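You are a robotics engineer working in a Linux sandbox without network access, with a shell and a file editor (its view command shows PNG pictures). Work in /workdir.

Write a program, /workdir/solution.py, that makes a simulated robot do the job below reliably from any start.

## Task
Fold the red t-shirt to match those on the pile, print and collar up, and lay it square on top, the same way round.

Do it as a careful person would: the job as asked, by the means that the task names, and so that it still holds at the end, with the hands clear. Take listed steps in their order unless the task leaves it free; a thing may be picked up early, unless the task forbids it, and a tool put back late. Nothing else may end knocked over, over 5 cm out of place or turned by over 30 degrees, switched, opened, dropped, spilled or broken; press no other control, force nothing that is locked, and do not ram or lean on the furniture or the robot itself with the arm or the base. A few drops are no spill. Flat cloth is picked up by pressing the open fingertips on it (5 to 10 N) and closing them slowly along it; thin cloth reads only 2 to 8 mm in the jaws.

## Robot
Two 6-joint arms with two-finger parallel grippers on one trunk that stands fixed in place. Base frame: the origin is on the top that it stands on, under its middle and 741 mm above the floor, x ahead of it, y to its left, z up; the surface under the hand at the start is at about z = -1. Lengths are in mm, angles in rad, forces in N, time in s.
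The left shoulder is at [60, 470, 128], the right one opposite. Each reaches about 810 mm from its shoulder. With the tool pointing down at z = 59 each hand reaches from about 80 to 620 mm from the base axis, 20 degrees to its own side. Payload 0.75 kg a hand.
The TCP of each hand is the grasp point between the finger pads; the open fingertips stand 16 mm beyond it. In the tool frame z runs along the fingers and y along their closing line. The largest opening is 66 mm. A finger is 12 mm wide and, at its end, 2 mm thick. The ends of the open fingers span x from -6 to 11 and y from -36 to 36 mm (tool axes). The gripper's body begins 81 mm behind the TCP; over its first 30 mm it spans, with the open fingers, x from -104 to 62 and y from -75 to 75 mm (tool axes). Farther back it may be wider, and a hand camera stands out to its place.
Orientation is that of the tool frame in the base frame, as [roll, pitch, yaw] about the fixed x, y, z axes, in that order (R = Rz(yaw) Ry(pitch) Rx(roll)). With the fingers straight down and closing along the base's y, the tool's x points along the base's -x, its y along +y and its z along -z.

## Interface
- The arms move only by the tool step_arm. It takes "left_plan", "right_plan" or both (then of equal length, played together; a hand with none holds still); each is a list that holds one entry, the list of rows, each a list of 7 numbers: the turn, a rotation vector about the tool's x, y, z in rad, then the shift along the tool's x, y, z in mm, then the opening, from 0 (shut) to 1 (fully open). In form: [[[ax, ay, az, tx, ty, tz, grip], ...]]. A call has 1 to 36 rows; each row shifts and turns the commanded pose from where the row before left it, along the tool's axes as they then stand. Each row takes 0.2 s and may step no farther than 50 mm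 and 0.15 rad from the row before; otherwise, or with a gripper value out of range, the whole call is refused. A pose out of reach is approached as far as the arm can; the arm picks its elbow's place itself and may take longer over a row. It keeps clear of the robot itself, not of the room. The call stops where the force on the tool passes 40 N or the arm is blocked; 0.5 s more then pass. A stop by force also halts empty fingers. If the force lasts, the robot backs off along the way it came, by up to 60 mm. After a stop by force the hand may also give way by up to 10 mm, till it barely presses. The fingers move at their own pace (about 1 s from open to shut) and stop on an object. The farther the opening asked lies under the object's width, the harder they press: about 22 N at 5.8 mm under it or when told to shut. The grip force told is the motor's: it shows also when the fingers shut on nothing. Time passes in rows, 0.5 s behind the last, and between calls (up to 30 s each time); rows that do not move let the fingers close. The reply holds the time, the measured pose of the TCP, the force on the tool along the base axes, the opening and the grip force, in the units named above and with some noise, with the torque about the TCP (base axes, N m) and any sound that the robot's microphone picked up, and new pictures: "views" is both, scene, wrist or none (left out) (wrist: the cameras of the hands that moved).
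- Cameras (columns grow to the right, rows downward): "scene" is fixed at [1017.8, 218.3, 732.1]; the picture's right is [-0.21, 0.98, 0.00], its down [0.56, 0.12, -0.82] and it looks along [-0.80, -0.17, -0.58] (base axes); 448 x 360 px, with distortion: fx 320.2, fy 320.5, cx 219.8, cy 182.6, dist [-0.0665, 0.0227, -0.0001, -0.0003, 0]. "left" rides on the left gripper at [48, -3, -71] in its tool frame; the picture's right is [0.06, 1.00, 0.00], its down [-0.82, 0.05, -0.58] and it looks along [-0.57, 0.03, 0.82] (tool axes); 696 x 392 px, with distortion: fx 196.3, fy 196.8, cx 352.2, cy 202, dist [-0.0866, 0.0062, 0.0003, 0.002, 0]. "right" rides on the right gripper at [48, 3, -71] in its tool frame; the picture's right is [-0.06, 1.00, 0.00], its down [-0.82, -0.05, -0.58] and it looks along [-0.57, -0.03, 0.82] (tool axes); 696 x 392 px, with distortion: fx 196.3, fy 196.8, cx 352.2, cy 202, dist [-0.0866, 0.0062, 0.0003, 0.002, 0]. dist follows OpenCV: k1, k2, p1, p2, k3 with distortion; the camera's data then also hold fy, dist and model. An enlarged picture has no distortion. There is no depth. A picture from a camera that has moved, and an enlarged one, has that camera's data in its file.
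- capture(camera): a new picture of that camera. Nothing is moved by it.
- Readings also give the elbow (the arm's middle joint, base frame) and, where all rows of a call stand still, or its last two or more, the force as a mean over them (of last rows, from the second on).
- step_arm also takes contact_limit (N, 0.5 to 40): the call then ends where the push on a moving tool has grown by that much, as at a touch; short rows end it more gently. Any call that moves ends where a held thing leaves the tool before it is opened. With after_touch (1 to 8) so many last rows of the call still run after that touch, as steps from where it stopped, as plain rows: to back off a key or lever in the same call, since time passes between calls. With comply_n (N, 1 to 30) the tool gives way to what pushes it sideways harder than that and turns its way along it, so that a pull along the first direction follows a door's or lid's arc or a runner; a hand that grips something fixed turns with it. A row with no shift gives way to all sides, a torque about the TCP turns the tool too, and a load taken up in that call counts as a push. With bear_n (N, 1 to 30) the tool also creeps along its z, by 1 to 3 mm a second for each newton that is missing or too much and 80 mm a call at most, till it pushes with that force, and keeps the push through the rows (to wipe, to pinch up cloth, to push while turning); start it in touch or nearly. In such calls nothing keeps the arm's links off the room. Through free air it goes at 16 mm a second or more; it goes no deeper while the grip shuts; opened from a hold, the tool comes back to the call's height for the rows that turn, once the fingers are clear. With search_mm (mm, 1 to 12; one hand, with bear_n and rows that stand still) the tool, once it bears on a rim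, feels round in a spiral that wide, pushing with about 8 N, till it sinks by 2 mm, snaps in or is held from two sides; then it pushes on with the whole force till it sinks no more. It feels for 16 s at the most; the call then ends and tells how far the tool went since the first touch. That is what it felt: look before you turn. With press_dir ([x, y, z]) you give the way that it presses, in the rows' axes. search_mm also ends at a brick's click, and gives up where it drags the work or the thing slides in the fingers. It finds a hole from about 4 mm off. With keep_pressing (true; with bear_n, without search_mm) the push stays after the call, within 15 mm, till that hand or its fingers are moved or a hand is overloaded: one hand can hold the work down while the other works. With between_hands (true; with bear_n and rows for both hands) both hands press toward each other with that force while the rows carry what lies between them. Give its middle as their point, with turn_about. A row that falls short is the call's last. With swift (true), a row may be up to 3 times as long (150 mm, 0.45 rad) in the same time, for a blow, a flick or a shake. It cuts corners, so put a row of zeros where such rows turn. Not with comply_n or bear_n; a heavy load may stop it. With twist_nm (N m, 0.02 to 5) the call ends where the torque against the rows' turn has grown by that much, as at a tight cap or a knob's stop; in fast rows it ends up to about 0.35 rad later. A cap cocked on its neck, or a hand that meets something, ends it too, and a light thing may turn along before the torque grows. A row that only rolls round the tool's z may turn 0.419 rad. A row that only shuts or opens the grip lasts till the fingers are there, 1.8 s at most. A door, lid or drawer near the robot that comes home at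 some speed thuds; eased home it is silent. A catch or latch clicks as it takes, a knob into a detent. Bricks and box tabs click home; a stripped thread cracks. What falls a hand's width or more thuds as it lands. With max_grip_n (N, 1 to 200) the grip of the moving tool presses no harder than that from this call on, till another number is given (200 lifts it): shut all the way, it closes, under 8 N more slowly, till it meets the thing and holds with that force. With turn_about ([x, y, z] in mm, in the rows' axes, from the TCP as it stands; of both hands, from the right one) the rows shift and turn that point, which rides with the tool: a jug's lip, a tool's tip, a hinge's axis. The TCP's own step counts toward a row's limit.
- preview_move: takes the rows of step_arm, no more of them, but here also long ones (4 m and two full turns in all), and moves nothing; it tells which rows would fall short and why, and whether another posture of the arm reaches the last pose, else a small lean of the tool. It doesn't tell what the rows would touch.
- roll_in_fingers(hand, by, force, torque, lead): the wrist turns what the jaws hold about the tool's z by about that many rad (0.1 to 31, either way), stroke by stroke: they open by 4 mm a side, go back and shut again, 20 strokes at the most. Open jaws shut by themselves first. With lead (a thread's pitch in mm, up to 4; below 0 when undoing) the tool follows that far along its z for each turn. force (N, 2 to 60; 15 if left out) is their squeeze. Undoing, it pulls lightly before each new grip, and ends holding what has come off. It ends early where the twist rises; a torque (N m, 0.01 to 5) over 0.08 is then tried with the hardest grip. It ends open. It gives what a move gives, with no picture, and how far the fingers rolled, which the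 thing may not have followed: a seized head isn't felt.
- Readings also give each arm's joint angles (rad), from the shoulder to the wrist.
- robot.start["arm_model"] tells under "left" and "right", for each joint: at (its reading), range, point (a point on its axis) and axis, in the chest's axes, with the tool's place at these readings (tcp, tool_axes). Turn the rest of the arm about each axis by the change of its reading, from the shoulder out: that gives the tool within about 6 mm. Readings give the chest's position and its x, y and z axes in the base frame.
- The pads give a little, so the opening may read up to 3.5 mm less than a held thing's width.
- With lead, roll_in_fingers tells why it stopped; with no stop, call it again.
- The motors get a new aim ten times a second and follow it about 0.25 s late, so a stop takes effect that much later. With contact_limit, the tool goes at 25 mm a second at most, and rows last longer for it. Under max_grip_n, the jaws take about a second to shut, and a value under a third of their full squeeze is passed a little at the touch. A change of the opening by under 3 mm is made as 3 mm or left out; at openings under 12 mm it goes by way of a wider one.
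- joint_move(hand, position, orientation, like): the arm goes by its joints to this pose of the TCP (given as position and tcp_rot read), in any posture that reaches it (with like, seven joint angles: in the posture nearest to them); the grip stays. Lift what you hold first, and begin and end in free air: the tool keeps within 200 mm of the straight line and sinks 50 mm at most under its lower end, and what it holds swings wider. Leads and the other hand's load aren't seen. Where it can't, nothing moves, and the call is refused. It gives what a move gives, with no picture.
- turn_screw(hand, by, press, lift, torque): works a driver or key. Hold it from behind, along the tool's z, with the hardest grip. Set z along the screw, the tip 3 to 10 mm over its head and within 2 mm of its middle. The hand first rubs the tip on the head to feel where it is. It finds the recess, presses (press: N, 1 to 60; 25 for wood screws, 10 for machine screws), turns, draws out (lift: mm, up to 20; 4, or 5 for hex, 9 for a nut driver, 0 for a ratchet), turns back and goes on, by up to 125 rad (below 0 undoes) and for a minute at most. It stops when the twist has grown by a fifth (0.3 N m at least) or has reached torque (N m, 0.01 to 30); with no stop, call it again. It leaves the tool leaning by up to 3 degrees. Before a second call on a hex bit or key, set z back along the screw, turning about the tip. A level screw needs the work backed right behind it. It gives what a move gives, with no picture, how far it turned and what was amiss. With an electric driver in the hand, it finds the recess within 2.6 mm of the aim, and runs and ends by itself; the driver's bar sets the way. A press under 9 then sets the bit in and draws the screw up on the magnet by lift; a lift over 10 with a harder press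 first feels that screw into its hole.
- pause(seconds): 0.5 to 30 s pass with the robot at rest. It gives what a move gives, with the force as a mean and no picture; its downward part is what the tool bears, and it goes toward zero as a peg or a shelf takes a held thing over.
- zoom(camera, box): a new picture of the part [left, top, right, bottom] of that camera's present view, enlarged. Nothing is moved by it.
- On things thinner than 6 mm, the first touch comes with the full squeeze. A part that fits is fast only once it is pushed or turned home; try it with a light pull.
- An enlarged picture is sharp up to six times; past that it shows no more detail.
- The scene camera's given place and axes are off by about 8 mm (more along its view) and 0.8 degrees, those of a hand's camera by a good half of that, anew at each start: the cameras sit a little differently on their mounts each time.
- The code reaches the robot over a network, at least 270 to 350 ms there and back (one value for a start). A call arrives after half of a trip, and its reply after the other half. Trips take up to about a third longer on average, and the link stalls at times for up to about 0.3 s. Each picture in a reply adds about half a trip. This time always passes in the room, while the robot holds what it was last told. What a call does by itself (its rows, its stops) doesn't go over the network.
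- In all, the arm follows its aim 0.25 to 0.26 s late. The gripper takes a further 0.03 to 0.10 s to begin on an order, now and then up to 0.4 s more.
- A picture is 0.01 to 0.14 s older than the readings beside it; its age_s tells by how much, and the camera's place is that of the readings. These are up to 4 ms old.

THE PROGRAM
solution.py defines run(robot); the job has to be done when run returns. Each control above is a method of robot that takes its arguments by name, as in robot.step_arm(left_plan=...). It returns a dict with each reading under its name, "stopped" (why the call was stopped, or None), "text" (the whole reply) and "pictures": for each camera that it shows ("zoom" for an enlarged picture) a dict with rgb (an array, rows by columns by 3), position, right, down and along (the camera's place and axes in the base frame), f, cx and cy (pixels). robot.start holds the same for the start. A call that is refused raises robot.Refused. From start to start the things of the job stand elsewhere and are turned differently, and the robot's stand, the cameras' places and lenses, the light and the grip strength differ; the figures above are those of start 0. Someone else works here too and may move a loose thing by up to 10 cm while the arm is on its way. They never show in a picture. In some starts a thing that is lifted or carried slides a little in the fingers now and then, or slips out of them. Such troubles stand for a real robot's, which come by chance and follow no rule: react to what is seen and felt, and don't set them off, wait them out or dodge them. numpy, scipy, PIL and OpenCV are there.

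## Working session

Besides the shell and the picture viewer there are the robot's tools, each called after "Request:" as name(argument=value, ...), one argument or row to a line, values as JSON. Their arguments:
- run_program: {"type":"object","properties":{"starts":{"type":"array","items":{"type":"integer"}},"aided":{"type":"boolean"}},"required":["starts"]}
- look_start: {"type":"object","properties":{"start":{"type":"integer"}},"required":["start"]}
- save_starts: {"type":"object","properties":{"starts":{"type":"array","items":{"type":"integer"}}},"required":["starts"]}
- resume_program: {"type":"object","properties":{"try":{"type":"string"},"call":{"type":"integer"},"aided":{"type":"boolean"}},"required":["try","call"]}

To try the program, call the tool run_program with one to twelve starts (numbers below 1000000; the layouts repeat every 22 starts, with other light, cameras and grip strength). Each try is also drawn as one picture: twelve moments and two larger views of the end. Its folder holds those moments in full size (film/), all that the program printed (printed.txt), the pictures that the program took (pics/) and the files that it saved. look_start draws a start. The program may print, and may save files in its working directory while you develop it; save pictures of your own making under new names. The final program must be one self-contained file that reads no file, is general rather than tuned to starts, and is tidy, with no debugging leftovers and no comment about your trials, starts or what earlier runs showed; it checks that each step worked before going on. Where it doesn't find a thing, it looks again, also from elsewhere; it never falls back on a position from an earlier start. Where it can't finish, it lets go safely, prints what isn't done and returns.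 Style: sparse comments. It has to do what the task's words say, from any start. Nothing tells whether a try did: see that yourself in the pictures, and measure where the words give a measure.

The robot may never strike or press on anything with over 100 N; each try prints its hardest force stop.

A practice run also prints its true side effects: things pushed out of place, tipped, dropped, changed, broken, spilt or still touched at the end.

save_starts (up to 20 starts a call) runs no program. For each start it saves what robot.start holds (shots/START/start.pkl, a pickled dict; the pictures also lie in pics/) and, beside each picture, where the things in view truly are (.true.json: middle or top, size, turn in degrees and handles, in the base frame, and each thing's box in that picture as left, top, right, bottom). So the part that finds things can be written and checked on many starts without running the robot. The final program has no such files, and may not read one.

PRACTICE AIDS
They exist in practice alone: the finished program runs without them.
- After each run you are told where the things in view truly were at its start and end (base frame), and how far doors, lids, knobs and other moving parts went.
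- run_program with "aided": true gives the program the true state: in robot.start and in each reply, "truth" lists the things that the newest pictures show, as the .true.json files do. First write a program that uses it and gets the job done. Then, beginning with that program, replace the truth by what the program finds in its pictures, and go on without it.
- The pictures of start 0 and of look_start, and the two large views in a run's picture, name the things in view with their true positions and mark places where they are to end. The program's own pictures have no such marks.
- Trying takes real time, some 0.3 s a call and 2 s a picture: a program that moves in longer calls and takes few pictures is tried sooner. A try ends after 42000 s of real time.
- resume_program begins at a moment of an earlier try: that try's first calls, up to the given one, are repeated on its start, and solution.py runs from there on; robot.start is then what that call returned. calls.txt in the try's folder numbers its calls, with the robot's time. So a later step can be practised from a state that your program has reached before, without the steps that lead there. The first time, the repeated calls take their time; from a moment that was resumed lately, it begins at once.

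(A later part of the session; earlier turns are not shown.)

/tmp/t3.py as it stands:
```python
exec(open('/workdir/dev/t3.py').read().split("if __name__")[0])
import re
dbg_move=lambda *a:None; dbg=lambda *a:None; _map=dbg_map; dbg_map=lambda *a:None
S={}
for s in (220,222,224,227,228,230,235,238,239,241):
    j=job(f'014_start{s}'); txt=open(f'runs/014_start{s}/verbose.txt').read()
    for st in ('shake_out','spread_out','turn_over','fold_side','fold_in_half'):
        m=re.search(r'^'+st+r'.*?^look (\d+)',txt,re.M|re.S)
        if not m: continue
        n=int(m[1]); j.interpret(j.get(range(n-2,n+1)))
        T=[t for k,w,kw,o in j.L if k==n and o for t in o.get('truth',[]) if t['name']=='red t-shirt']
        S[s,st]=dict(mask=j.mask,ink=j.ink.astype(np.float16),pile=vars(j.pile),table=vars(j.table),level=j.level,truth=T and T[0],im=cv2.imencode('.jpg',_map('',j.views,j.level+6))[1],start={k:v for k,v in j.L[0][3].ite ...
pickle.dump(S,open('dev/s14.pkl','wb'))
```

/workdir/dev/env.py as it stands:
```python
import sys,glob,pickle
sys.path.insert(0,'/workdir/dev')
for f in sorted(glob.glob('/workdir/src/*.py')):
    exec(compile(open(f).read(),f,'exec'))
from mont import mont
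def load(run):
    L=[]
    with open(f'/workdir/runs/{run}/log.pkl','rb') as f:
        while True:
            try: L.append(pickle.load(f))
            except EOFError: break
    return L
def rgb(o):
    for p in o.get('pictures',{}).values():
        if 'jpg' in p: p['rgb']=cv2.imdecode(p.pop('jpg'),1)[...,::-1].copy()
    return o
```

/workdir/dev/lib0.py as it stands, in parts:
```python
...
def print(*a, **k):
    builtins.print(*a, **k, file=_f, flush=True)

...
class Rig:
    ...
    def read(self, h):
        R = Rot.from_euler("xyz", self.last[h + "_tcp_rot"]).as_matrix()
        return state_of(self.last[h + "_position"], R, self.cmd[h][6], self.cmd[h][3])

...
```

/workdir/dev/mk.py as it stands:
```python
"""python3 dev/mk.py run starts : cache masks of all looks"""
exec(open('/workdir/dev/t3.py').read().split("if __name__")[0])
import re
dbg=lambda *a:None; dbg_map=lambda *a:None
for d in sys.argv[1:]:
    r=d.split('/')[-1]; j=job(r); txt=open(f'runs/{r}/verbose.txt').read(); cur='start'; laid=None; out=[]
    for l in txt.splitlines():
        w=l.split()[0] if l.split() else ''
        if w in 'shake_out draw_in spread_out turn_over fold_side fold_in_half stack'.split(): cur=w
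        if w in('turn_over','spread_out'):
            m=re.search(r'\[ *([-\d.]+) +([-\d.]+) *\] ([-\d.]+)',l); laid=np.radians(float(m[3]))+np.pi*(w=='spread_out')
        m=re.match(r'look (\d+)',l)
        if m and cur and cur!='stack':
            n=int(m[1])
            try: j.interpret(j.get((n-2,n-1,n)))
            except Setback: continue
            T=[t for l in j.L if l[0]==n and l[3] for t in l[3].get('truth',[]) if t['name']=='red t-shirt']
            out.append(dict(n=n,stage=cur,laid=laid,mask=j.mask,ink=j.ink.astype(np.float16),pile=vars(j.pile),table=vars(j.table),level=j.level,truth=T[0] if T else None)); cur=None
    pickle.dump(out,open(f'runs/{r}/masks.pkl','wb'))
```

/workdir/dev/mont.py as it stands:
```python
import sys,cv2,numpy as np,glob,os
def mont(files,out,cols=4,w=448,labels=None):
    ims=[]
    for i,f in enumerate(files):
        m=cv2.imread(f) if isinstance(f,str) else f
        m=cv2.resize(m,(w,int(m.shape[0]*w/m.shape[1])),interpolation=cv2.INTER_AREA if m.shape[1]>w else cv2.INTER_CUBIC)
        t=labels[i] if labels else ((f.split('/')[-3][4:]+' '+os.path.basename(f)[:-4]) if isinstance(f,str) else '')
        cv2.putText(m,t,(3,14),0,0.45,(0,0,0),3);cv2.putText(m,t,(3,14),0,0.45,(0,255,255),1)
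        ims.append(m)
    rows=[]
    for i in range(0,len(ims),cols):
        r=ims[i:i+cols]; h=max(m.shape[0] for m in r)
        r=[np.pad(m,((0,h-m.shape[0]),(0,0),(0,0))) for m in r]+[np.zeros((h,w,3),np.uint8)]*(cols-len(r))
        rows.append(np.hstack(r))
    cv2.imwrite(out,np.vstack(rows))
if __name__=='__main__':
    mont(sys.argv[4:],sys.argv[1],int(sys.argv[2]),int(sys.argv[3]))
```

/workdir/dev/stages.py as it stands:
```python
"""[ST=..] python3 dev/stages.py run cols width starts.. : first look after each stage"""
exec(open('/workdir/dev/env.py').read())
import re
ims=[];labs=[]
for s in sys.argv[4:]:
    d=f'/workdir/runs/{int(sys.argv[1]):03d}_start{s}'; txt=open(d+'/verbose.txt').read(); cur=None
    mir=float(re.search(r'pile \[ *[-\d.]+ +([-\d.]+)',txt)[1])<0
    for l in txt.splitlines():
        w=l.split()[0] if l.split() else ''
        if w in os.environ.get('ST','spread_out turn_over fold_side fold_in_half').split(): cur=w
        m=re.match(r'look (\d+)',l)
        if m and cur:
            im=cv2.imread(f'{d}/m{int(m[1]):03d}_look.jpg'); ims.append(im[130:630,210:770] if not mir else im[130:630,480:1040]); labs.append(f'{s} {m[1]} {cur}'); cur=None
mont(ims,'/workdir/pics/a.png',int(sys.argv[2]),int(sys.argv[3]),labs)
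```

View /workdir/pics/a.png

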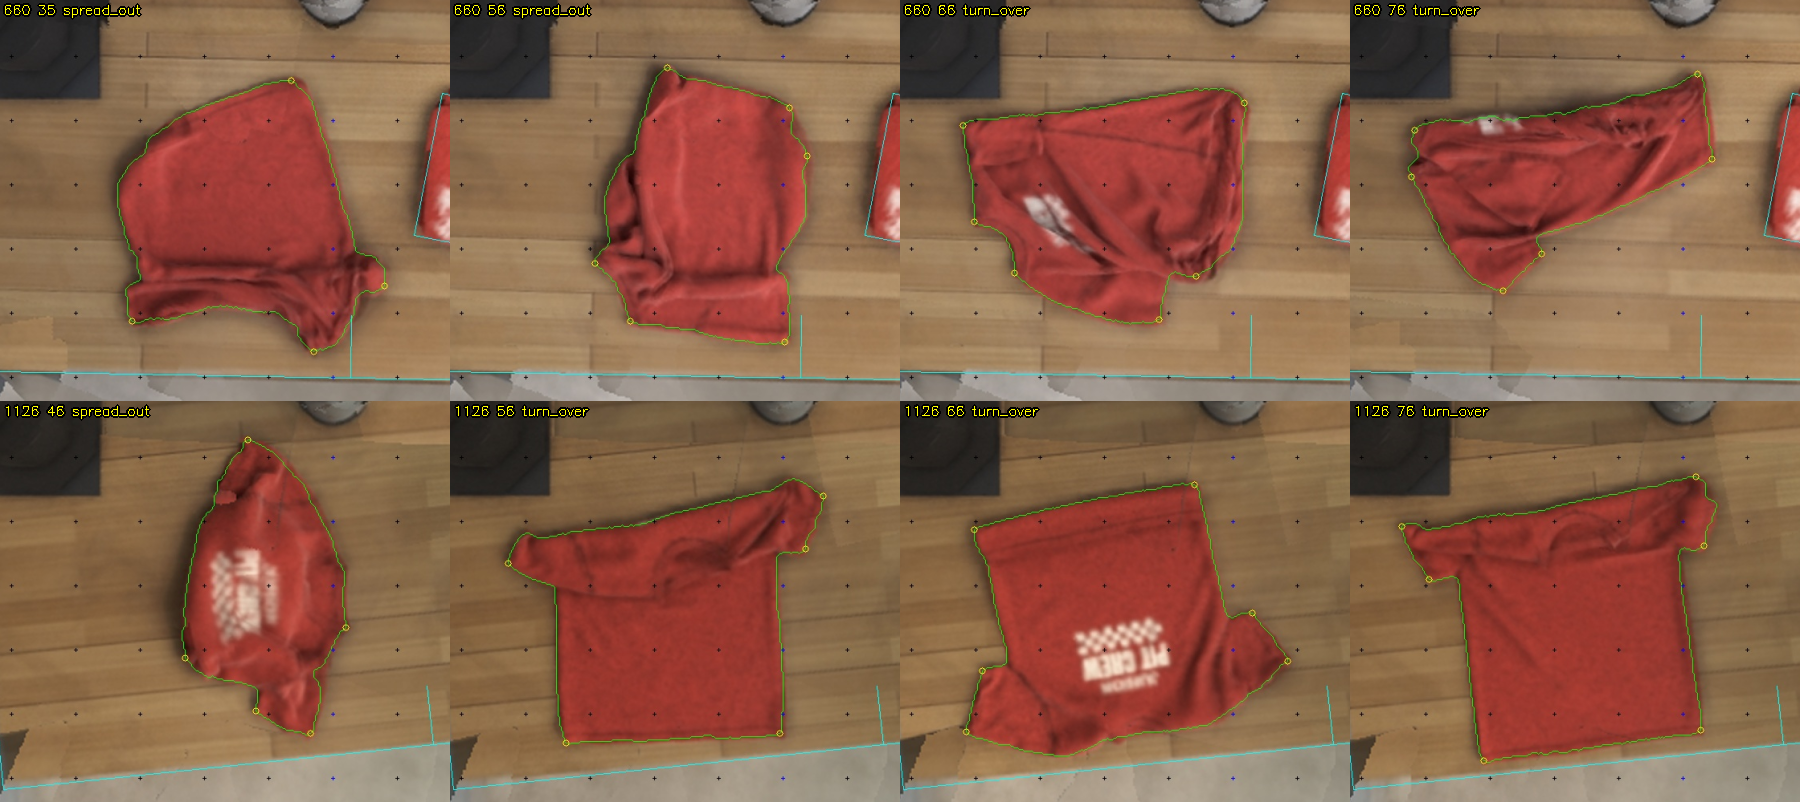

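```bash
cd /workdir && ST=shake_out python3 dev/stages.py 021 5 380 660 661 663 664 666 667 671 672 678 680 1126 1101; for s in 660 1126; do grep -v "tour<\|^calib" runs/021_start$s/verbose.txt | sed -n 1,42p | sed -e 's/\(\.[0-9][0-9]\)[0-9]*/\1/g' | cut -c1-230; done
```

```text
stale views []
look 11 area 27156.25 pile [287. 248.] 169.0 203 226 36 [ -1. -59.]
[12] feel_table<survey t=47.5 real=107 rows=15 | l [469 439 121] e[-2  0  2] F[-5  0 -1] w40.1 | r [ 204 -218  121] e[3 0 3] F[-1  0  2] w41.1
[13] feel_table<survey t=56.0 real=113 rows=23 stopped in row 20 (right hand): the force on the tool changed by as much as was asked; the commanded pose now  | l [469 439 -16] e[ 3  0 12] F[ 2  0 -1] w40.1 | r [ 204 -218  -16] e[ 
felt {'left': np.float64(0.3), 'right': np.float64(1.9)}
[14] feel_table<survey t=57.4 real=114 rows=3 | l [469 439 121] e[-4  0 -9] F[ 1  0 -3] w40.1 | r [ 204 -218  121] e[-1 -4 -7] F[ 0  0 -3] w38.8
pairs [(33, [322.0, -200.0], [500.0, -358.0]), (28, [452.0, -155.0], [500.0, -358.0]), (-18, [322.0, -200.0], [522.0, -288.0])]
shake_out [202.5 -67.5] -25.0 3 206
plan 1.91 0 [] {'left': [339.29, -202.66, -3.35, -0.94, 0.47, -0.65, 0.72], 'right': [488.04, -345.42, -3.35, 2.35, -0.21, 0.21, 0.72]}
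[15] pinch<take t=64.1 real=128 rows=18 | l [ 339 -203  122] e[-6  4 -7] F[-4 10 -1] w45.9 | r [ 488 -345  122] e[-2 -1 -3] F[-8 -1 -2] w47.6
[16] close_on<pinch t=66.4 real=146 rows=4 | l [ 339 -203   11] e[-3  2  1] F[0 0 2] w45.9 | r [ 488 -345   11] e[ 0 -1  2] F[ 1 -1  2] w47.6
[17] close_on<pinch t=68.3 real=193 rows=5 | l [ 342 -204  -15] e[-2 -2 19] F[-4  8 13] w46.2 | r [ 488 -345   -9] e[ 2  0 11] F[-1 -2 19] w48.6
[18] close_on<pinch t=70.7 real=276 rows=2 | l [ 342 -204   15] e[  5   6 -10] F[1 2 2] w6.1 | r [ 488 -345   21] e[ -7   0 -14] F[ 1  1 -4] w3.4
[19] carry<shake_out t=75.2 real=429 rows=18 | l [ 320 -113  281] e[ -3  -2 -27] F[ 2 -4 -2] w4.8 | r [ 320 -307  353] e[ 0 -2 -3] F[-5 -2 -6] w3.1
[20] shake_out<wrapped t=80.3 real=559 rows=23 stopped in row 19 (left hand): the force on the tool changed by as much as was asked; the commanded pose now l | l [320 -24 215] e[-32 -47  26] F[ 0 -6  3] w4.8 | r [ 320 -396  419] e
[21] carry<shake_out t=88.3 real=789 rows=35 | l [543 -61   9] e[-14  -4   0] F[-8  4  3] w4.4 | r [ 416 -333    9] e[  3 -11   0] F[-3  3  1] w3.1
[22] let_go<shake_out t=91.2 real=877 rows=8 | l [526 -42 145] e[  9  14 -26] F[ 2 -2 -3] w29.2 | r [ 416 -333  146] e[  5 -18 -11] F[ 0 -1 -3] w30.3
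RESYNC right [11.68 -3.68 -3.00]
look 25 area 75468.75 pile [287. 249.] 168.0 206 225 36 [ -1. -59.]
spread_out [142.5 -82.5] -10.0 390 10 284
plan 2.09 0 [] {'left': [551.23, -5.15, -3.35, -0.32, 0.55, -0.25, 0.62], 'right': [473.85, -302.64, -3.35, -1.85, -0.06, 0.02, 0.62]}
[26] pinch<take t=111.6 real=906 rows=18 | l [551  -5 122] e[ 5 11 -2] F[-8 10 -2] w40.5 | r [ 474 -303  122] e[-7 -1 -2] F[-6 -2 -2] w42.2
[27] close_on<pinch t=113.8 real=914 rows=4 | l [551  -5  12] e[ 7 12  4] F[ 1 -1  3] w40.5 | r [ 474 -303   12] e[-2 -1  3] F[1 0 3] w42.2
[28] close_on<pinch t=115.6 real=965 rows=5 | l [546 -11 -16] e[13 14 16] F[-3  2 11] w40.8 | r [ 475 -302   -9] e[ 0 -1 11] F[-2 -2 15] w42.8
[29] close_on<pinch t=117.5 real=1026 rows=2 | l [546 -11  14] e[  5  13 -13] F[ 0 -1  0] w2.0 | r [ 475 -302   21] e[ -9  -2 -13] F[ 0  1 -4] w5.1
[30] carry<handle t=122.0 real=1157 rows=17 | l [167  57 477] e[ 7 -4 -6] F[ 2 -6  6] w2.0 | r [ 118 -222  477] e[-3  1  0] F[1 4 8] w5.1
[31] carry<handle t=128.8 real=1300 rows=27 | l [523  -6   9] e[ 6 16 -2] F[-7  7  2] w2.0 | r [ 473 -285    9] e[-7 -1 -1] F[-5 -2  1] w5.1
[32] let_go<handle t=132.3 real=1348 rows=11 | l [547   3 139] e[  8  13 -23] F[ 2 -2 -4] w29.9 | r [ 513 -292  142] e[ -6  -2 -16] F[ 0  1 -3] w29.9
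look 35 area 115312.5 pile [287. 249.] 169.0 206 226 36 [ -1. -58.]
box 0 [ 331. -159.] 188.0 337 327 ink 0.0 far {'corner': [521.27, 82.86], 'angle': 3.28, 'whole': 0.0}
pairs [(-449, [138.0, -65.0], [512.0, -312.0]), (-530, [560.0, -30.0], [138.0, -65.0]), (-533, [138.0, -65.0], [560.0, -30.0])]
shake_out [202.5 -67.5] -25.0 3 416
plan 0.28 0 [] {'left': [153.61, -70.44, -3.35, -0.33, 0.28, -0.1, 0.72], 'right': [498.53, -302.81, -3.35, 2.53, -0.25, 0.17, 0.72]}
[36] pinch<take t=153.3 real=1373 rows=34 | l [154 -70 122] e[10  7 -2] F[ 0  8 -2] w48.6 | r [ 499 -303  122] e[-5 -1 -2] F[-9 -2 -1] w47.9
[37] close_on<pinch t=155.8 real=1383 rows=4 | l [154 -70  11] e[9 5 3] F[-1  0  3] w48.6 | r [ 499 -303   11] e[-2 -1  3] F[2 1 2] w47.9
[38] close_on<pinch t=158.2 real=1417 rows=5 | l [148 -74 -12] e[15  4 11] F[-1  5 13] w47.6 | r [ 500 -302  -10] e[-2 -1 13] F[-4 -2 18] w48.6
[39] close_on<pinch t=160.8 real=1489 rows=2 | l [148 -74  18] e[ 11  10 -14] F[ 0  2 -3] w4.8 | r [ 500 -302   20] e[ -8  -3 -14] F[ 0 -1 -4] w4.4
[40] carry<shake_out t=165.3 real=1653 rows=18 | l [320 -28 217] e[  9   6 -15] F[  6 -12   4] w4.1 | r [ 320 -392  416] e[-4 -4 -4] F[-4  2 -7] w3.4
[41] shake_out<wrapped t=166.8 real=1689 rows=1 | l [320 -24 215] e[  9   5 -13] F[  7 -12   4] w4.1 | r [ 320 -396  419] e[-4 -3 -2] F[-4  1 -7] w3.4
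[42] carry<shake_out t=173.8 real=1822 rows=31 | l [557   7   9] e[ 7 12  4] F[-5  4  2] w3.7 | r [ 373 -387    9] e[-2  0  3] F[2 1 1] w3.4
[43] let_go<shake_out t=176.8 real=1862 rows=8 | l [544  20 148] e[  6  13 -23] F[ 1 -2 -3] w29.6 | r [ 373 -387  146] e[-6 -2 -8] F[ 0  0 -3] w29.6
look 46 area 102431.25 pile [287. 249.] 169.0 206 225 36 [ -1. -58.]
stale views []
look 11 area 26562.5 pile [341. 366.] 174.0 209 224 36 [  1. -58.]
[12] feel_table<survey t=47.6 real=110 rows=16 | l [124 187 123] e[ 2 -1  4] F[0 0 2] w40.0 | r [ 386 -342  123] e[-1  2  5] F[1 0 3] w40.0
[13] feel_table<survey t=56.4 real=118 rows=23 stopped in row 22 (right hand): the force on the tool changed by as much as was asked; the commanded pose now  | l [124 187 -14] e[ 2 -3 10] F[-1  2  1] w40.0 | r [ 386 -342  -14] e[ 
felt {'left': np.float64(-2.4), 'right': np.float64(3.0)}
[14] feel_table<survey t=57.8 real=119 rows=3 | l [124 187 123] e[ 0  1 -9] F[ 0 -1 -2] w40.0 | r [ 386 -342  123] e[-2 -1 -7] F[ 0  0 -3] w40.0
pairs [(36, [402.0, 70.0], [445.0, -140.0]), (-14, [285.0, 25.0], [445.0, -140.0]), (-47, [402.0, 70.0], [472.0, -68.0])]
shake_out [202.5 -37.5] -25.0 1 184
plan 0.28 0 [] {'left': [399.99, 53.19, -1.73, -1.72, -0.04, -0.3, 0.72], 'right': [433.11, -127.85, -1.73, 2.35, -0.21, 0.21, 0.72]}
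[15] pinch<take t=65.2 real=131 rows=18 | l [400  53 123] e[-4  1 -4] F[-5  4 -1] w46.0 | r [ 433 -128  123] e[-2 -2 -3] F[-8 -5 -3] w46.0
[16] close_on<pinch t=67.5 real=147 rows=4 | l [400  53  12] e[-1 -3  2] F[1 0 3] w46.0 | r [ 433 -128   12] e[-1 -1  2] F[0 0 3] w46.0
[17] close_on<pinch t=69.9 real=209 rows=5 | l [400  55  -9] e[ 0 -6  9] F[ 2  0 14] w46.4 | r [ 434 -127   -9] e[-2 -1 13] F[-7 -7 20] w46.0
[18] close_on<pinch t=73.1 real=320 rows=2 | l [400  55  21] e[ -8   1 -18] F[ 1 -1 -3] w4.0 | r [ 434 -127   21] e[ -3  -4 -10] F[-2 -2 -2] w3.2
[19] carry<shake_out t=76.9 real=497 rows=14 | l [ 320 -123  290] e[  1  -4 -22] F[ 0 -2 -2] w3.6 | r [ 320 -297  347] e[-1  2 -2] F[-4 -2 -5] w3.0
[20] shake_out<wrapped t=83.5 real=729 rows=25 | l [320 -24 216] e[-9 -9 -7] F[  5 -14   5] w3.6 | r [ 320 -396  420] e[0 8 0] F[-3  6 -7] w3.0
[21] carry<shake_out t=90.8 real=979 rows=32 | l [557  37  10] e[-13 -15  -3] F[-11   5   0] w3.4 | r [ 373 -357   10] e[-1  4  2] F[5 4 1] w2.9
[22] let_go<shake_out t=95.1 real=1085 rows=9 | l [546  47 149] e[ -2  -4 -24] F[ 1 -2 -2] w29.4 | r [ 373 -357  147] e[-2  1 -7] F[ 1  1 -3] w30.0
look 25 area 59025.0 pile [340. 368.] 175.0 211 224 36 [ -1. -58.]
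pairs [(208, [408.0, 15.0], [380.0, -360.0]), (106, [560.0, -122.0], [380.0, -360.0]), (8, [408.0, 15.0], [560.0, -122.0])]
shake_out [202.5 -37.5] -25.0 1 344
plan 0.28 0 [] {'left': [413.27, -0.99, -1.73, -1.22, 0.1, -0.28, 0.72], 'right': [377.91, -343.13, -1.73, 1.69, -0.04, 0.3, 0.72]}
[26] pinch<take t=115.3 real=1110 rows=27 | l [413  -1 123] e[ 1  1 -3] F[-6  7 -2] w48.0 | r [ 378 -343  123] e[-1  2  4] F[0 0 2] w49.0
[27] close_on<pinch t=117.6 real=1117 rows=4 | l [413  -1  12] e[ 1 -1  2] F[2 0 3] w48.0 | r [ 378 -343   12] e[ 0 -1  5] F[1 0 3] w49.0
[28] close_on<pinch t=119.4 real=1154 rows=5 | l [413   0 -10] e[ 1 -2  8] F[-5  7 13] w47.6 | r [ 378 -343   -7] e[ 1  0 10] F[-4 -4 22] w49.9
[29] close_on<pinch t=125.5 real=1278 rows=2 | l [413   0  20] e[ -3   3 -21] F[ 1 -1 -3] w3.9 | r [ 378 -343   23] e[-5 -1 -6] F[ 0  0 -4] w3.6
[30] carry<shake_out t=128.5 real=1332 rows=11 | l [320 -59 236] e[-2  1 -4] F[-3  4 -2] w3.8 | r [ 320 -361  401] e[ 1  1 -2] F[-4  0 -5] w3.5
[31] shake_out<wrapped t=131.7 real=1386 rows=9 | l [320 -24 216] e[ -2  -5 -13] F[  6 -12   3] w3.8 | r [ 320 -396  420] e[ 4  4 -4] F[ 1  2 -3] w3.5
[32] carry<shake_out t=139.0 real=1609 rows=32 | l [557  37  10] e[-4 -4 -3] F[-8  7  0] w3.6 | r [ 373 -357   10] e[2 1 4] F[2 2 1] w3.4
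[33] let_go<shake_out t=142.2 real=1680 rows=9 | l [546  47 149] e[ -2  -2 -26] F[ 2 -3 -2] w29.6 | r [ 373 -357  147] e[-2  3 -3] F[ 0  0 -3] w29.4
look 36 area 91262.5 pile [341. 367.] 175.0 210 225 36 [ -1. -58.]
spread_out [150. -30.] -15.0 360 12 155
plan 2.4 0 [] {'left': [458.07, 110.71, -1.73, -0.55, -0.03, -0.05, 0.62], 'right': [588.01, -5.21, -1.73, 0.96, 0.35, 0.61, 0.62]}
[37] pinch<take t=161.7 real=1704 rows=22 | l [458 111 123] e[-3 -3 -3] F[-7  6 -2] w41.3 | r [588  -5 123] e[-3  2 -6] F[-9 -7 -1] w41.9
[38] close_on<pinch t=164.0 real=1712 rows=4 | l [458 111  13] e[ 0 -3  1] F[0 0 1] w41.3 | r [588  -5  13] e[-2  3 -1] F[1 1 3] w41.9
[39] close_on<pinch t=165.8 real=1746 rows=5 | l [458 113  -9] e[-1 -4  5] F[ 1 -2 13] w41.3 | r [589  -7 -10] e[ 5  1 14] F[0 0 9] w41.7
[40] close_on<pinch t=167.7 real=1783 rows=2 | l [458 113  21] e[ -5  -3 -17] F[ 2 -2 -3] w2.7 | r [589  -7  20] e[ -5   0 -19] F[ 5  4 -2] w1.8
[41] carry<handle t=172.6 real=1852 rows=20 | l [170  45 478] e[ 1 -4 -6] F[ 0  2 -4] w2.6 | r [ 130 -105  478] e[ 1  9 -6] F[1 4 4] w1.7
[42] carry<handle t=179.2 real=1932 rows=26 | l [490 -41  10] e[-4  1 -6] F[-7  8  0] w2.6 | r [ 450 -190   10] e[-4 -3 -1] F[-4 -3  1] w1.7
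[43] let_go<handle t=182.8 real=1968 rows=11 | l [517 -31 140] e[ -3  -2 -25] F[ 1 -1 -3] w29.8 | r [ 487 -206  145] e[ -2   2 -14] F[ 2  1 -4] w29.4
look 46 area 78693.75 pile [340. 367.] 175.0 210 224 36 [  0. -58.]
box 0 [ 287. -100.] 167.0 235 347 ink 8993.75 far {'corner': [521.48, -32.78], 'angle': 2.91, 'whole': 0.0}
turn_over -47 [ 240.  -412.5] 102.0 54 55 494 427
```

View /workdir/pics/a.png

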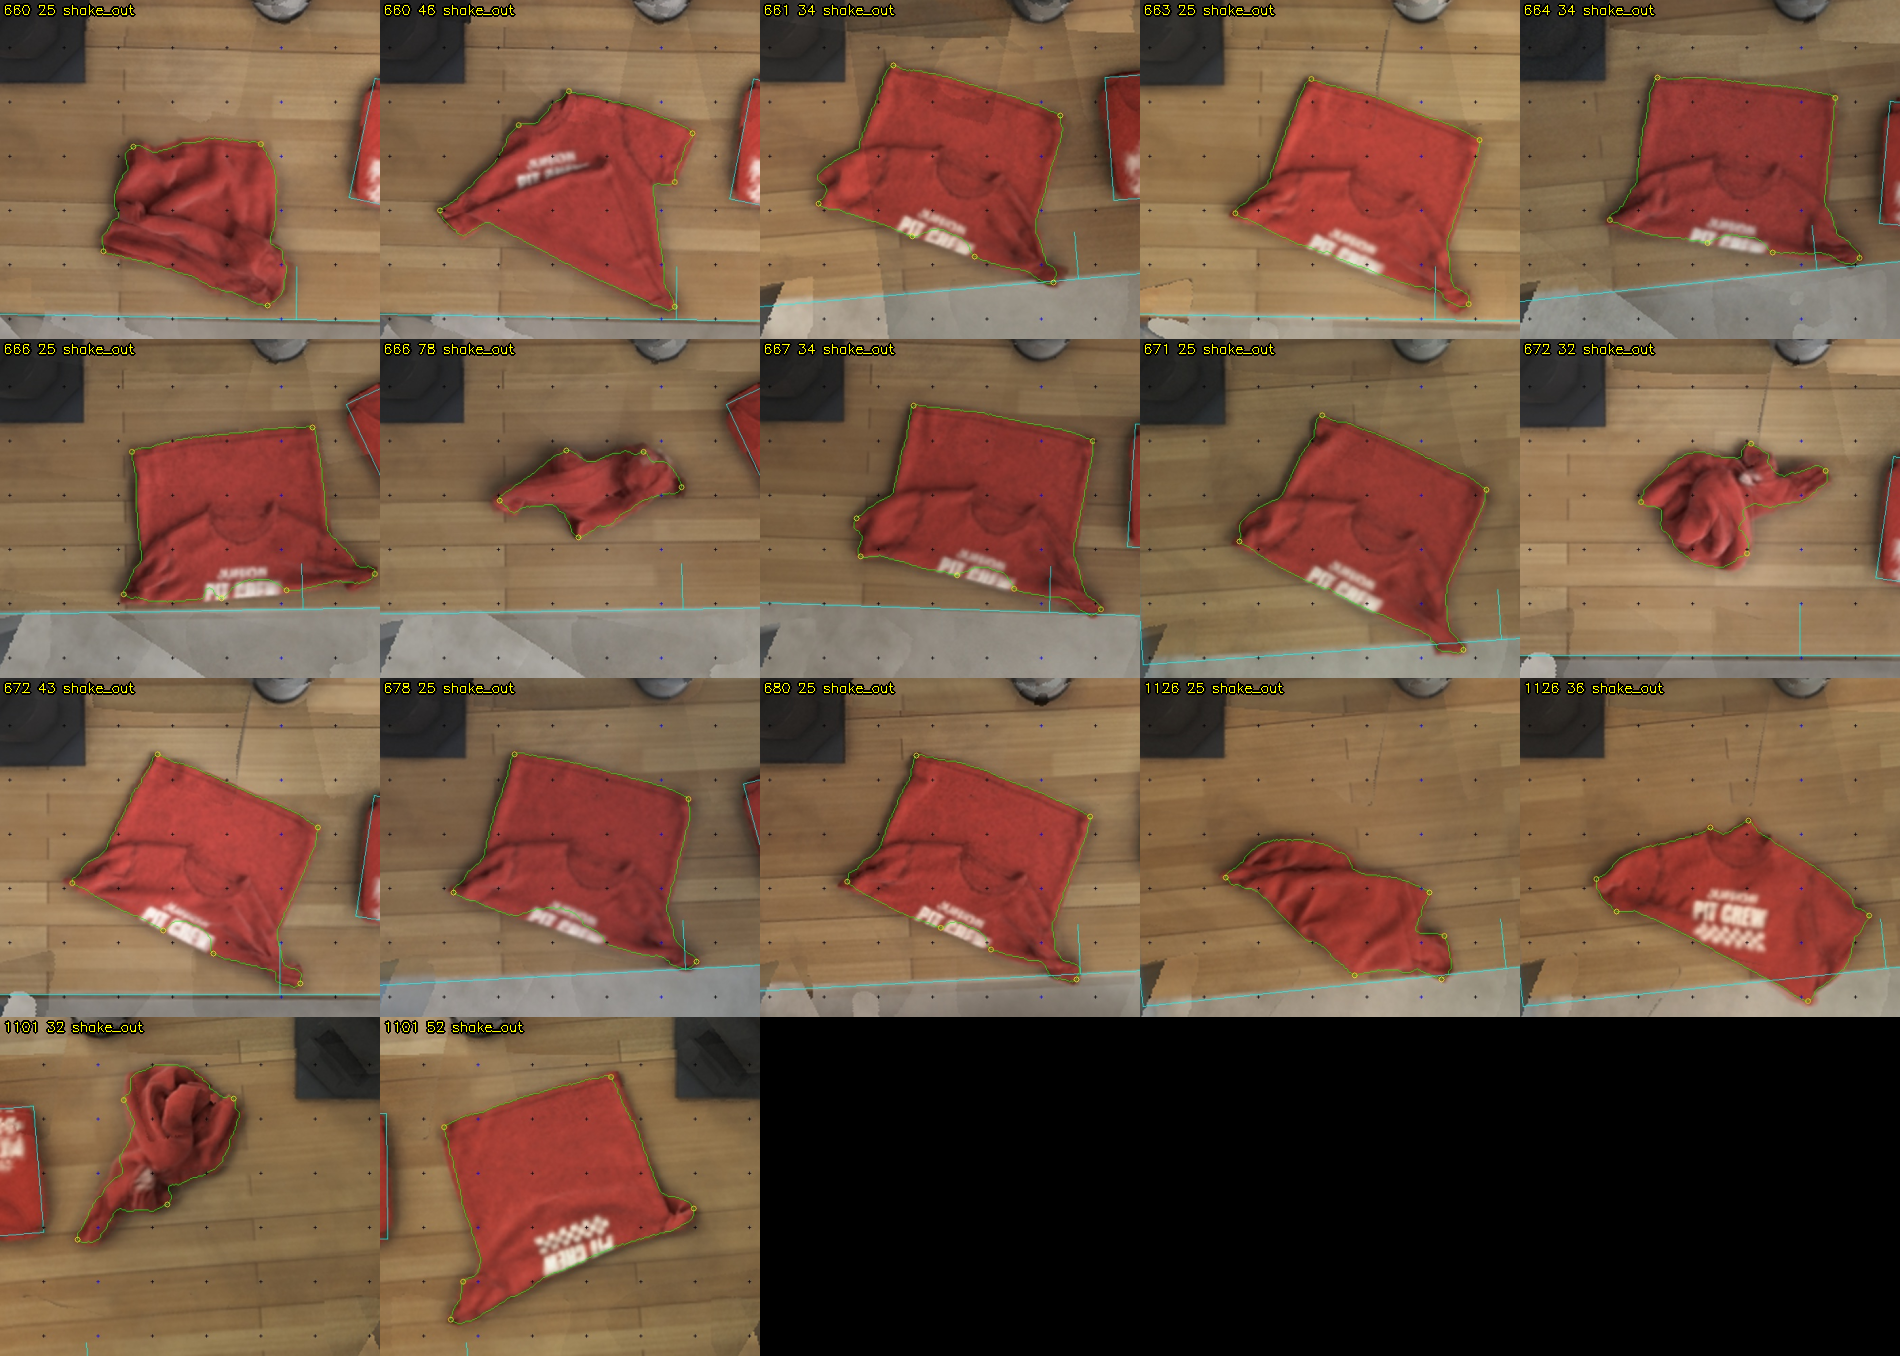

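```bash
cd /workdir && ls runs/*/masks.pkl | wc -l; ls runs/017*/masks.pkl | wc -l; (python3 dev/mk.py runs/017_* > /dev/null 2>&1 & python3 dev/mk.py runs/021_* 2>&1 | tail -3; wait); cat dev/q2.py; cat dev/pics.py
```

```text
24
0
exec(open('/workdir/dev/env.py').read())
for f in sorted(glob.glob(f'runs/{sys.argv[1]}_*/masks.pkl')):
    R=[]
    for m in pickle.load(open(f,'rb')):
        side=np.sign(m['pile']['centre'][1]); M=m['mask']
        err=lambda f: round(np.linalg.norm(np.array(m['truth']['own_corners'])[:2,:2]-f.corner,axis=1).min()) if m['truth'] else '?'
        if m['stage'] in('shake_out','draw_in','start'):
            F=flanks(M); R.append(f"{m['stage'][:2]}:"+(f"e{err(F[0])},w{F[0].width:.0f},l{F[0].length:.0f},d{F[0].doubt:.0f}{'W'*int(F[0].whole)}" if F else '-'))
        elif m['stage'] in('spread_out','turn_over'):
            F=flank_of(M,fit_box(M,m['laid']),-side); R.append(f"{m['stage'][:2]}:e{err(F)},a{np.degrees(wrap(F.angle-m['laid'])):.0f}"+(f",w{F.width:.0f},l{F.length:.0f}{'W'*int(F.whole)}" if hasattr(F,'width') else ''))
    print(f[14:17],*R[1:] if R[0]=='st:-' else R)
"""python3 dev/pics.py cols width run_start:call:cam[,call:cam..] ..."""
exec(open('/workdir/dev/env.py').read())
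ims=[];labs=[]
for a in sys.argv[3:]:
    r,rest=a.split(':',1); run,s=r.split('_')
    L={n:o for n,w,k,o in load(f'{int(run):03d}_start{s}') if o}
    for it in rest.split(','):
        n,c=it[:-1],it[-1]; n=int(n)
        if n<0: n=max(L)+1+n
        c={'s':'scene','l':'left','r':'right','z':'zoom'}[c]
        o=rgb(L[n])
        if c not in o['pictures']: continue
        im=o['pictures'][c]['rgb'][...,::-1].copy()
        if c=='scene': im=cv2.resize(im[40:292],(696,392),interpolation=cv2.INTER_CUBIC)
        if c=='zoom': im=cv2.resize(im,(696,392))
        ims.append(im); labs.append(f'{s} {n}{c[0]}')
mont(ims,'/workdir/pics/a.png',int(sys.argv[1]),int(sys.argv[2]),labs)ls: cannot access 'runs/017*/masks.pkl': No such file or directory
```

```bash
cd /workdir && ls runs/021_start1126/film runs/021_start1126/pics | head -80; grep -n "carry<shake\|shake_out<" runs/017_start559/verbose.txt runs/021_start663/verbose.txt runs/021_start671/verbose.txt runs/021_start666/verbose.txt| cut -c1-220 | head -30
```

```text
runs/021_start1126/film:
00_0s.png
01_21s.png
02_65s.png
03_84s.png
04_115s.png
05_139s.png
06_173s.png
07_193s.png
08_232s.png
09_258s.png
10_304s.png
11_330s.png

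runs/021_start1126/pics:
000_left.json
000_left.png
000_right.json
000_right.png
000_scene.json
000_scene.png
001_left.json
001_left.png
001_right.json
001_right.png
002_left.json
002_left.png
002_right.json
002_right.png
003_left.json
003_left.png
003_right.json
003_right.png
005_left.json
005_left.png
005_right.json
005_right.png
006_left.json
006_left.png
006_right.json
006_right.png
008_left.json
008_left.png
008_right.json
008_right.png
009_left.json
009_left.png
009_right.json
009_right.png
010_left.json
010_left.png
010_right.json
010_right.png
012_left.json
012_left.png
012_right.json
012_right.png
013_left.json
013_left.png
013_right.json
013_right.png
014_left.json
014_left.png
014_right.json
014_right.png
014_scene.json
014_scene.png
020_left.json
020_left.png
020_right.json
020_right.png
026_left.json
026_left.png
026_right.json
026_right.png
026_scene.json
026_scene.png
029_left.json
029_left.png
029_right.json
runs/017_start559/verbose.txt:29:[19] carry<shake_out t=72.8 real=348 rows=12 | l [320 300 348] e[-3  0  1] F[-4  1 -5] w4.3 | r [320 120 287] e[  1   5 -25] F[ 0  0 -3] w4.2
runs/017_start559/verbose.txt:30:[20] shake_out<wrapped t=79.0 real=491 rows=24 | l [320 396 419] e[-3 -7 -1] F[-3 -6 -9] w4.2 | r [320  24 215] e[-6 11 -9] F[ 6 13  6] w4.2
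runs/017_start559/verbose.txt:31:[21] carry<shake_out t=86.4 real=648 rows=32 | l [403 365   9] e[ 4 -3  3] F[ 3 -1  2] w4.1 | r [587 -30   9] e[-1  5 -1] F[2 4 2] w4.0
runs/017_start559/verbose.txt:44:[30] carry<shake_out t=119.1 real=981 rows=18 | l [320 304 351] e[-3 -3  0] F[-4  0 -6] w3.5 | r [320 116 284] e[ -1   7 -21] F[ 5 14  6] w3.8
runs/017_start559/verbose.txt:45:[31] shake_out<wrapped t=123.5 real=1078 rows=24 stopped in row 16 (left hand): the force on the tool changed by as much as was asked; the commanded pose now l | l [320 396 419] e[-11 -83
runs/017_start559/verbose.txt:46:[32] carry<shake_out t=131.5 real=1213 rows=35 | l [466 285   9] e[ 2 13 -2] F[-3 -2  3] w3.5 | r [569  64   9] e[-19  12  -2] F[-10  -4   2] w3.0
runs/017_start559/verbose.txt:69:[46] carry<shake_out t=179.4 real=1636 rows=21 | l [320 373 406] e[-3  6  0] F[-4  0 -7] w4.6 | r [320  47 228] e[ -2   1 -19] F[ 8 13  5] w3.7
runs/017_start559/verbose.txt:70:[47] shake_out<wrapped t=181.9 real=1671 rows=6 | l [320 396 419] e[ 0  4 -4] F[ 2 -1 -2] w4.6 | r [320  24 215] e[  0   1 -16] F[ 8 10  4] w3.7
runs/017_start559/verbose.txt:71:[48] carry<shake_out t=189.6 real=1785 rows=34 | l [418 365   9] e[-2  3  2] F[3 0 1] w4.6 | r [602 -30   9] e[-3 -6 -6] F[-10  -7   1] w3.6
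runs/017_start559/verbose.txt:102:[67] carry<shake_out t=264.1 real=2188 rows=17 | l [320 394 418] e[-2  7 -2] F[-4  0 -6] w3.4 | r [320  26 217] e[  0   0 -18] F[ 8 12  4] w4.3
runs/017_start559/verbose.txt:103:[68] shake_out<wrapped t=265.6 real=2210 rows=1 | l [320 396 419] e[-2  5  0] F[-5 -2 -8] w3.4 | r [320  24 215] e[ -1   1 -17] F[ 7 11  4] w4.3
runs/017_start559/verbose.txt:104:[69] carry<shake_out t=273.3 real=2341 rows=34 | l [418 365   9] e[-3  4  0] F[5 0 1] w3.4 | r [602 -30   9] e[-3 -5 -4] F[-10  -6   0] w3.6
runs/017_start559/verbose.txt:117:[78] carry<shake_out t=312.7 real=2644 rows=15 | l [320 394 418] e[-5  5 -2] F[-3 -1 -6] w5.0 | r [320  26 217] e[ -1   1 -16] F[ 7 12  4] w3.6
runs/017_start559/verbose.txt:118:[79] shake_out<wrapped t=314.2 real=2665 rows=1 | l [320 396 419] e[-4  5  0] F[-4 -1 -8] w5.0 | r [320  24 215] e[ -2   1 -17] F[ 7 12  4] w3.6
runs/017_start559/verbose.txt:119:[80] carry<shake_out t=321.7 real=2796 rows=33 | l [411 365   9] e[-2  4  2] F[ 4 -1  1] w5.0 | r [595 -30   9] e[-2 -6 -5] F[-10  -8   1] w3.5
runs/017_start559/verbose.txt:231:[160] carry<shake_out t=626.0 real=4208 rows=13 | l [320 269 330] e[-3  5  0] F[-4  1 -6] w3.6 | r [320 151 305] e[ -5   2 -29] F[ 2  4 -1] w4.7
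runs/017_start559/verbose.txt:232:[161] shake_out<wrapped t=629.8 real=4236 rows=32 stopped in row 12 (right hand): the force on the tool changed by as much as was asked; the commanded pose now  | l [320 396 419] e[ -16 
runs/017_start559/verbose.txt:233:[162] carry<shake_out t=637.6 real=4304 rows=34 | l [447 275   9] e[ 1 11 -1] F[-3 -1  1] w3.5 | r [513 133   9] e[-16   6   3] F[-9 -7  3] w4.3
runs/021_start663/verbose.txt:28:[19] carry<shake_out t=79.7 real=555 rows=16 | l [ 320 -119  280] e[  1  -3 -17] F[  5 -12   5] w4.3 | r [ 320 -301  343] e[-4  1 -3] F[-4 -2 -6] w2.4
runs/021_start663/verbose.txt:29:[20] shake_out<wrapped t=86.1 real=756 rows=24 | l [320 -24 209] e[-2 -2 -9] F[-1  0 -2] w4.2 | r [ 320 -396  413] e[-1  3 -2] F[-3  2 -7] w2.4
runs/021_start663/verbose.txt:30:[21] carry<shake_out t=93.2 real=981 rows=31 | l [557  67   3] e[ 0 -1  1] F[-9  8  2] w4.1 | r [ 373 -327    3] e[ 4 -4  4] F[2 1 3] w2.2
runs/021_start671/verbose.txt:28:[19] carry<shake_out t=77.5 real=435 rows=17 | l [ 320 -120  283] e[  1  -3 -18] F[ 2 -5 -1] w4.1 | r [ 320 -300  344] e[-2 -2 -3] F[-4 -1 -5] w2.6
runs/021_start671/verbose.txt:29:[20] shake_out<wrapped t=84.2 real=607 rows=25 | l [320 -24 211] e[ 1 -4 -4] F[ 4 -7  1] w4.1 | r [ 320 -396  415] e[ 0 -1 -1] F[-2  1 -6] w2.6
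runs/021_start671/verbose.txt:30:[21] carry<shake_out t=91.5 real=845 rows=31 | l [557  67   5] e[ 2 -2  6] F[0 0 2] w3.8 | r [ 373 -327    5] e[3 5 6] F[2 0 2] w2.6
runs/021_start666/verbose.txt:28:[19] carry<shake_out t=76.7 real=447 rows=12 | l [ 320 -119  285] e[  1  -4 -22] F[ 2 -6 -1] w4.0 | r [ 320 -301  348] e[-1  2 -4] F[-5 -2 -6] w3.4
runs/021_start666/verbose.txt:29:[20] shake_out<wrapped t=82.9 real=616 rows=24 | l [320 -24 214] e[  1  -3 -13] F[ 5 -9  3] w4.0 | r [ 320 -396  418] e[ 2  2 -3] F[-2  1 -6] w3.4
runs/021_start666/verbose.txt:30:[21] carry<shake_out t=89.8 real=857 rows=30 | l [435 152   8] e[ 3  0 -3] F[ 3 -4  1] w4.0 | r [ 473 -281    8] e[-2 -3 -7] F[8 3 0] w3.2
runs/021_start666/verbose.txt:105:[72] carry<shake_out t=299.7 real=3019 rows=24 stops so far: 1, the hardest at 50 N | l [ 320 -143  300] e[-10  -7 -18] F[  4 -12   3] w3.2 | r [ 320 -277  332] e[-3  4 -5] F[-4  1 -6] w
runs/021_start666/verbose.txt:106:[73] shake_out<wrapped t=303.8 real=3170 rows=30 stops so far: 1, the hardest at 50 N stopped in row 12 (left hand): the held thing left the tool; the commanded pose is now the measured 
```

```bash
cd /workdir && cat > /tmp/m1.py <<'EOF'
exec(open('/workdir/dev/env.py').read())
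ims=[];labs=[]
for f in ['runs/021_start1126/film/03_84s.png']+sorted(glob.glob('runs/021_start*/film/0[23]_8[0-6]s.png'))[:5]+glob.glob('runs/017_start559/film/0[12]_[78]*s.png'):
    ims.append(cv2.imread(f)); labs.append(f[14:])
for r in ('021_start1126','017_start559','021_start663','021_start671','021_start666'):
    L={n:o for n,w,k,o in load(r) if o}
    for n in (18,19,21):
        t=[t for t in L[n].get('truth',[]) if t['name']=='red t-shirt']
        if t: print(r,n,t[0]['own_corners'],t[0]['neck'])
    ims.append(cv2.resize(rgb(L[19])['pictures']['scene']['rgb'][...,::-1],ims[0].shape[1::-1])); labs.append(r)
mont(ims,'pics/a.png',4,460,labs)
EOF
python3 /tmp/m1.py
```

```text
021_start1126 18 [[462.0, -59.0, 0.0], [404.0, 7.0, 3.0], [402.0, 61.0, 5.0], [428.0, -122.0, 6.0]] [296.0, 14.0, 8.0]
021_start1126 19 [[366.0, -127.0, 164.0], [335.0, -155.0, 258.0], [333.0, -121.0, 269.0], [336.0, -279.0, 338.0]] [341.0, -246.0, 110.0]
021_start1126 21 [[478.0, -68.0, 6.0], [527.0, -14.0, 15.0], [555.0, 28.0, 10.0], [389.0, -340.0, 3.0]] [404.0, -116.0, 2.0]
017_start559 18 [[38.0, 170.0, -1.0], [105.0, 114.0, 1.0], [115.0, 65.0, -1.0], [59.0, 242.0, 19.0]] [217.0, 131.0, 8.0]
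017_start559 19 [[288.0, 137.0, 136.0], [300.0, 150.0, 227.0], [326.0, 130.0, 259.0], [328.0, 293.0, 344.0]] [335.0, 272.0, 112.0]
017_start559 21 [[483.0, 24.0, 3.0], [556.0, 33.0, 20.0], [593.0, -21.0, 6.0], [416.0, 357.0, 5.0]] [389.0, 100.0, 1.0]
021_start663 18 [[399.0, -272.0, -7.0], [329.0, -227.0, -5.0], [303.0, -176.0, -2.0], [380.0, -330.0, 6.0]] [218.0, -243.0, 2.0]
021_start663 19 [[221.0, -343.0, 79.0], [293.0, -194.0, 29.0], [323.0, -125.0, 259.0], [326.0, -284.0, 331.0]] [280.0, -241.0, 104.0]
021_start663 21 [[154.0, -207.0, -7.0], [268.0, 105.0, -6.0], [560.0, 63.0, -1.0], [389.0, -313.0, 0.0]] [352.0, -70.0, -3.0]
021_start671 18 [[412.0, -62.0, -5.0], [335.0, -21.0, -3.0], [306.0, 29.0, 6.0], [403.0, -127.0, 0.0]] [228.0, -62.0, 3.0]
021_start671 19 [[227.0, -279.0, 66.0], [334.0, -236.0, -5.0], [320.0, -126.0, 266.0], [324.0, -315.0, 287.0]] [274.0, -251.0, 99.0]
021_start671 21 [[148.0, -190.0, -5.0], [295.0, 122.0, -2.0], [559.0, 61.0, 13.0], [345.0, -336.0, -5.0]] [346.0, -66.0, -1.0]
021_start666 18 [[381.0, -169.0, 0.0], [311.0, -120.0, 2.0], [288.0, -68.0, -1.0], [363.0, -233.0, 9.0]] [200.0, -143.0, 9.0]
021_start666 19 [[238.0, -285.0, 71.0], [336.0, -213.0, 0.0], [321.0, -129.0, 263.0], [321.0, -282.0, 342.0]] [278.0, -243.0, 113.0]
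021_start666 21 [[218.0, -278.0, 0.0], [173.0, 62.0, 4.0], [441.0, 149.0, 4.0], [478.0, -269.0, 2.0]] [325.0, -71.0, 5.0]
```

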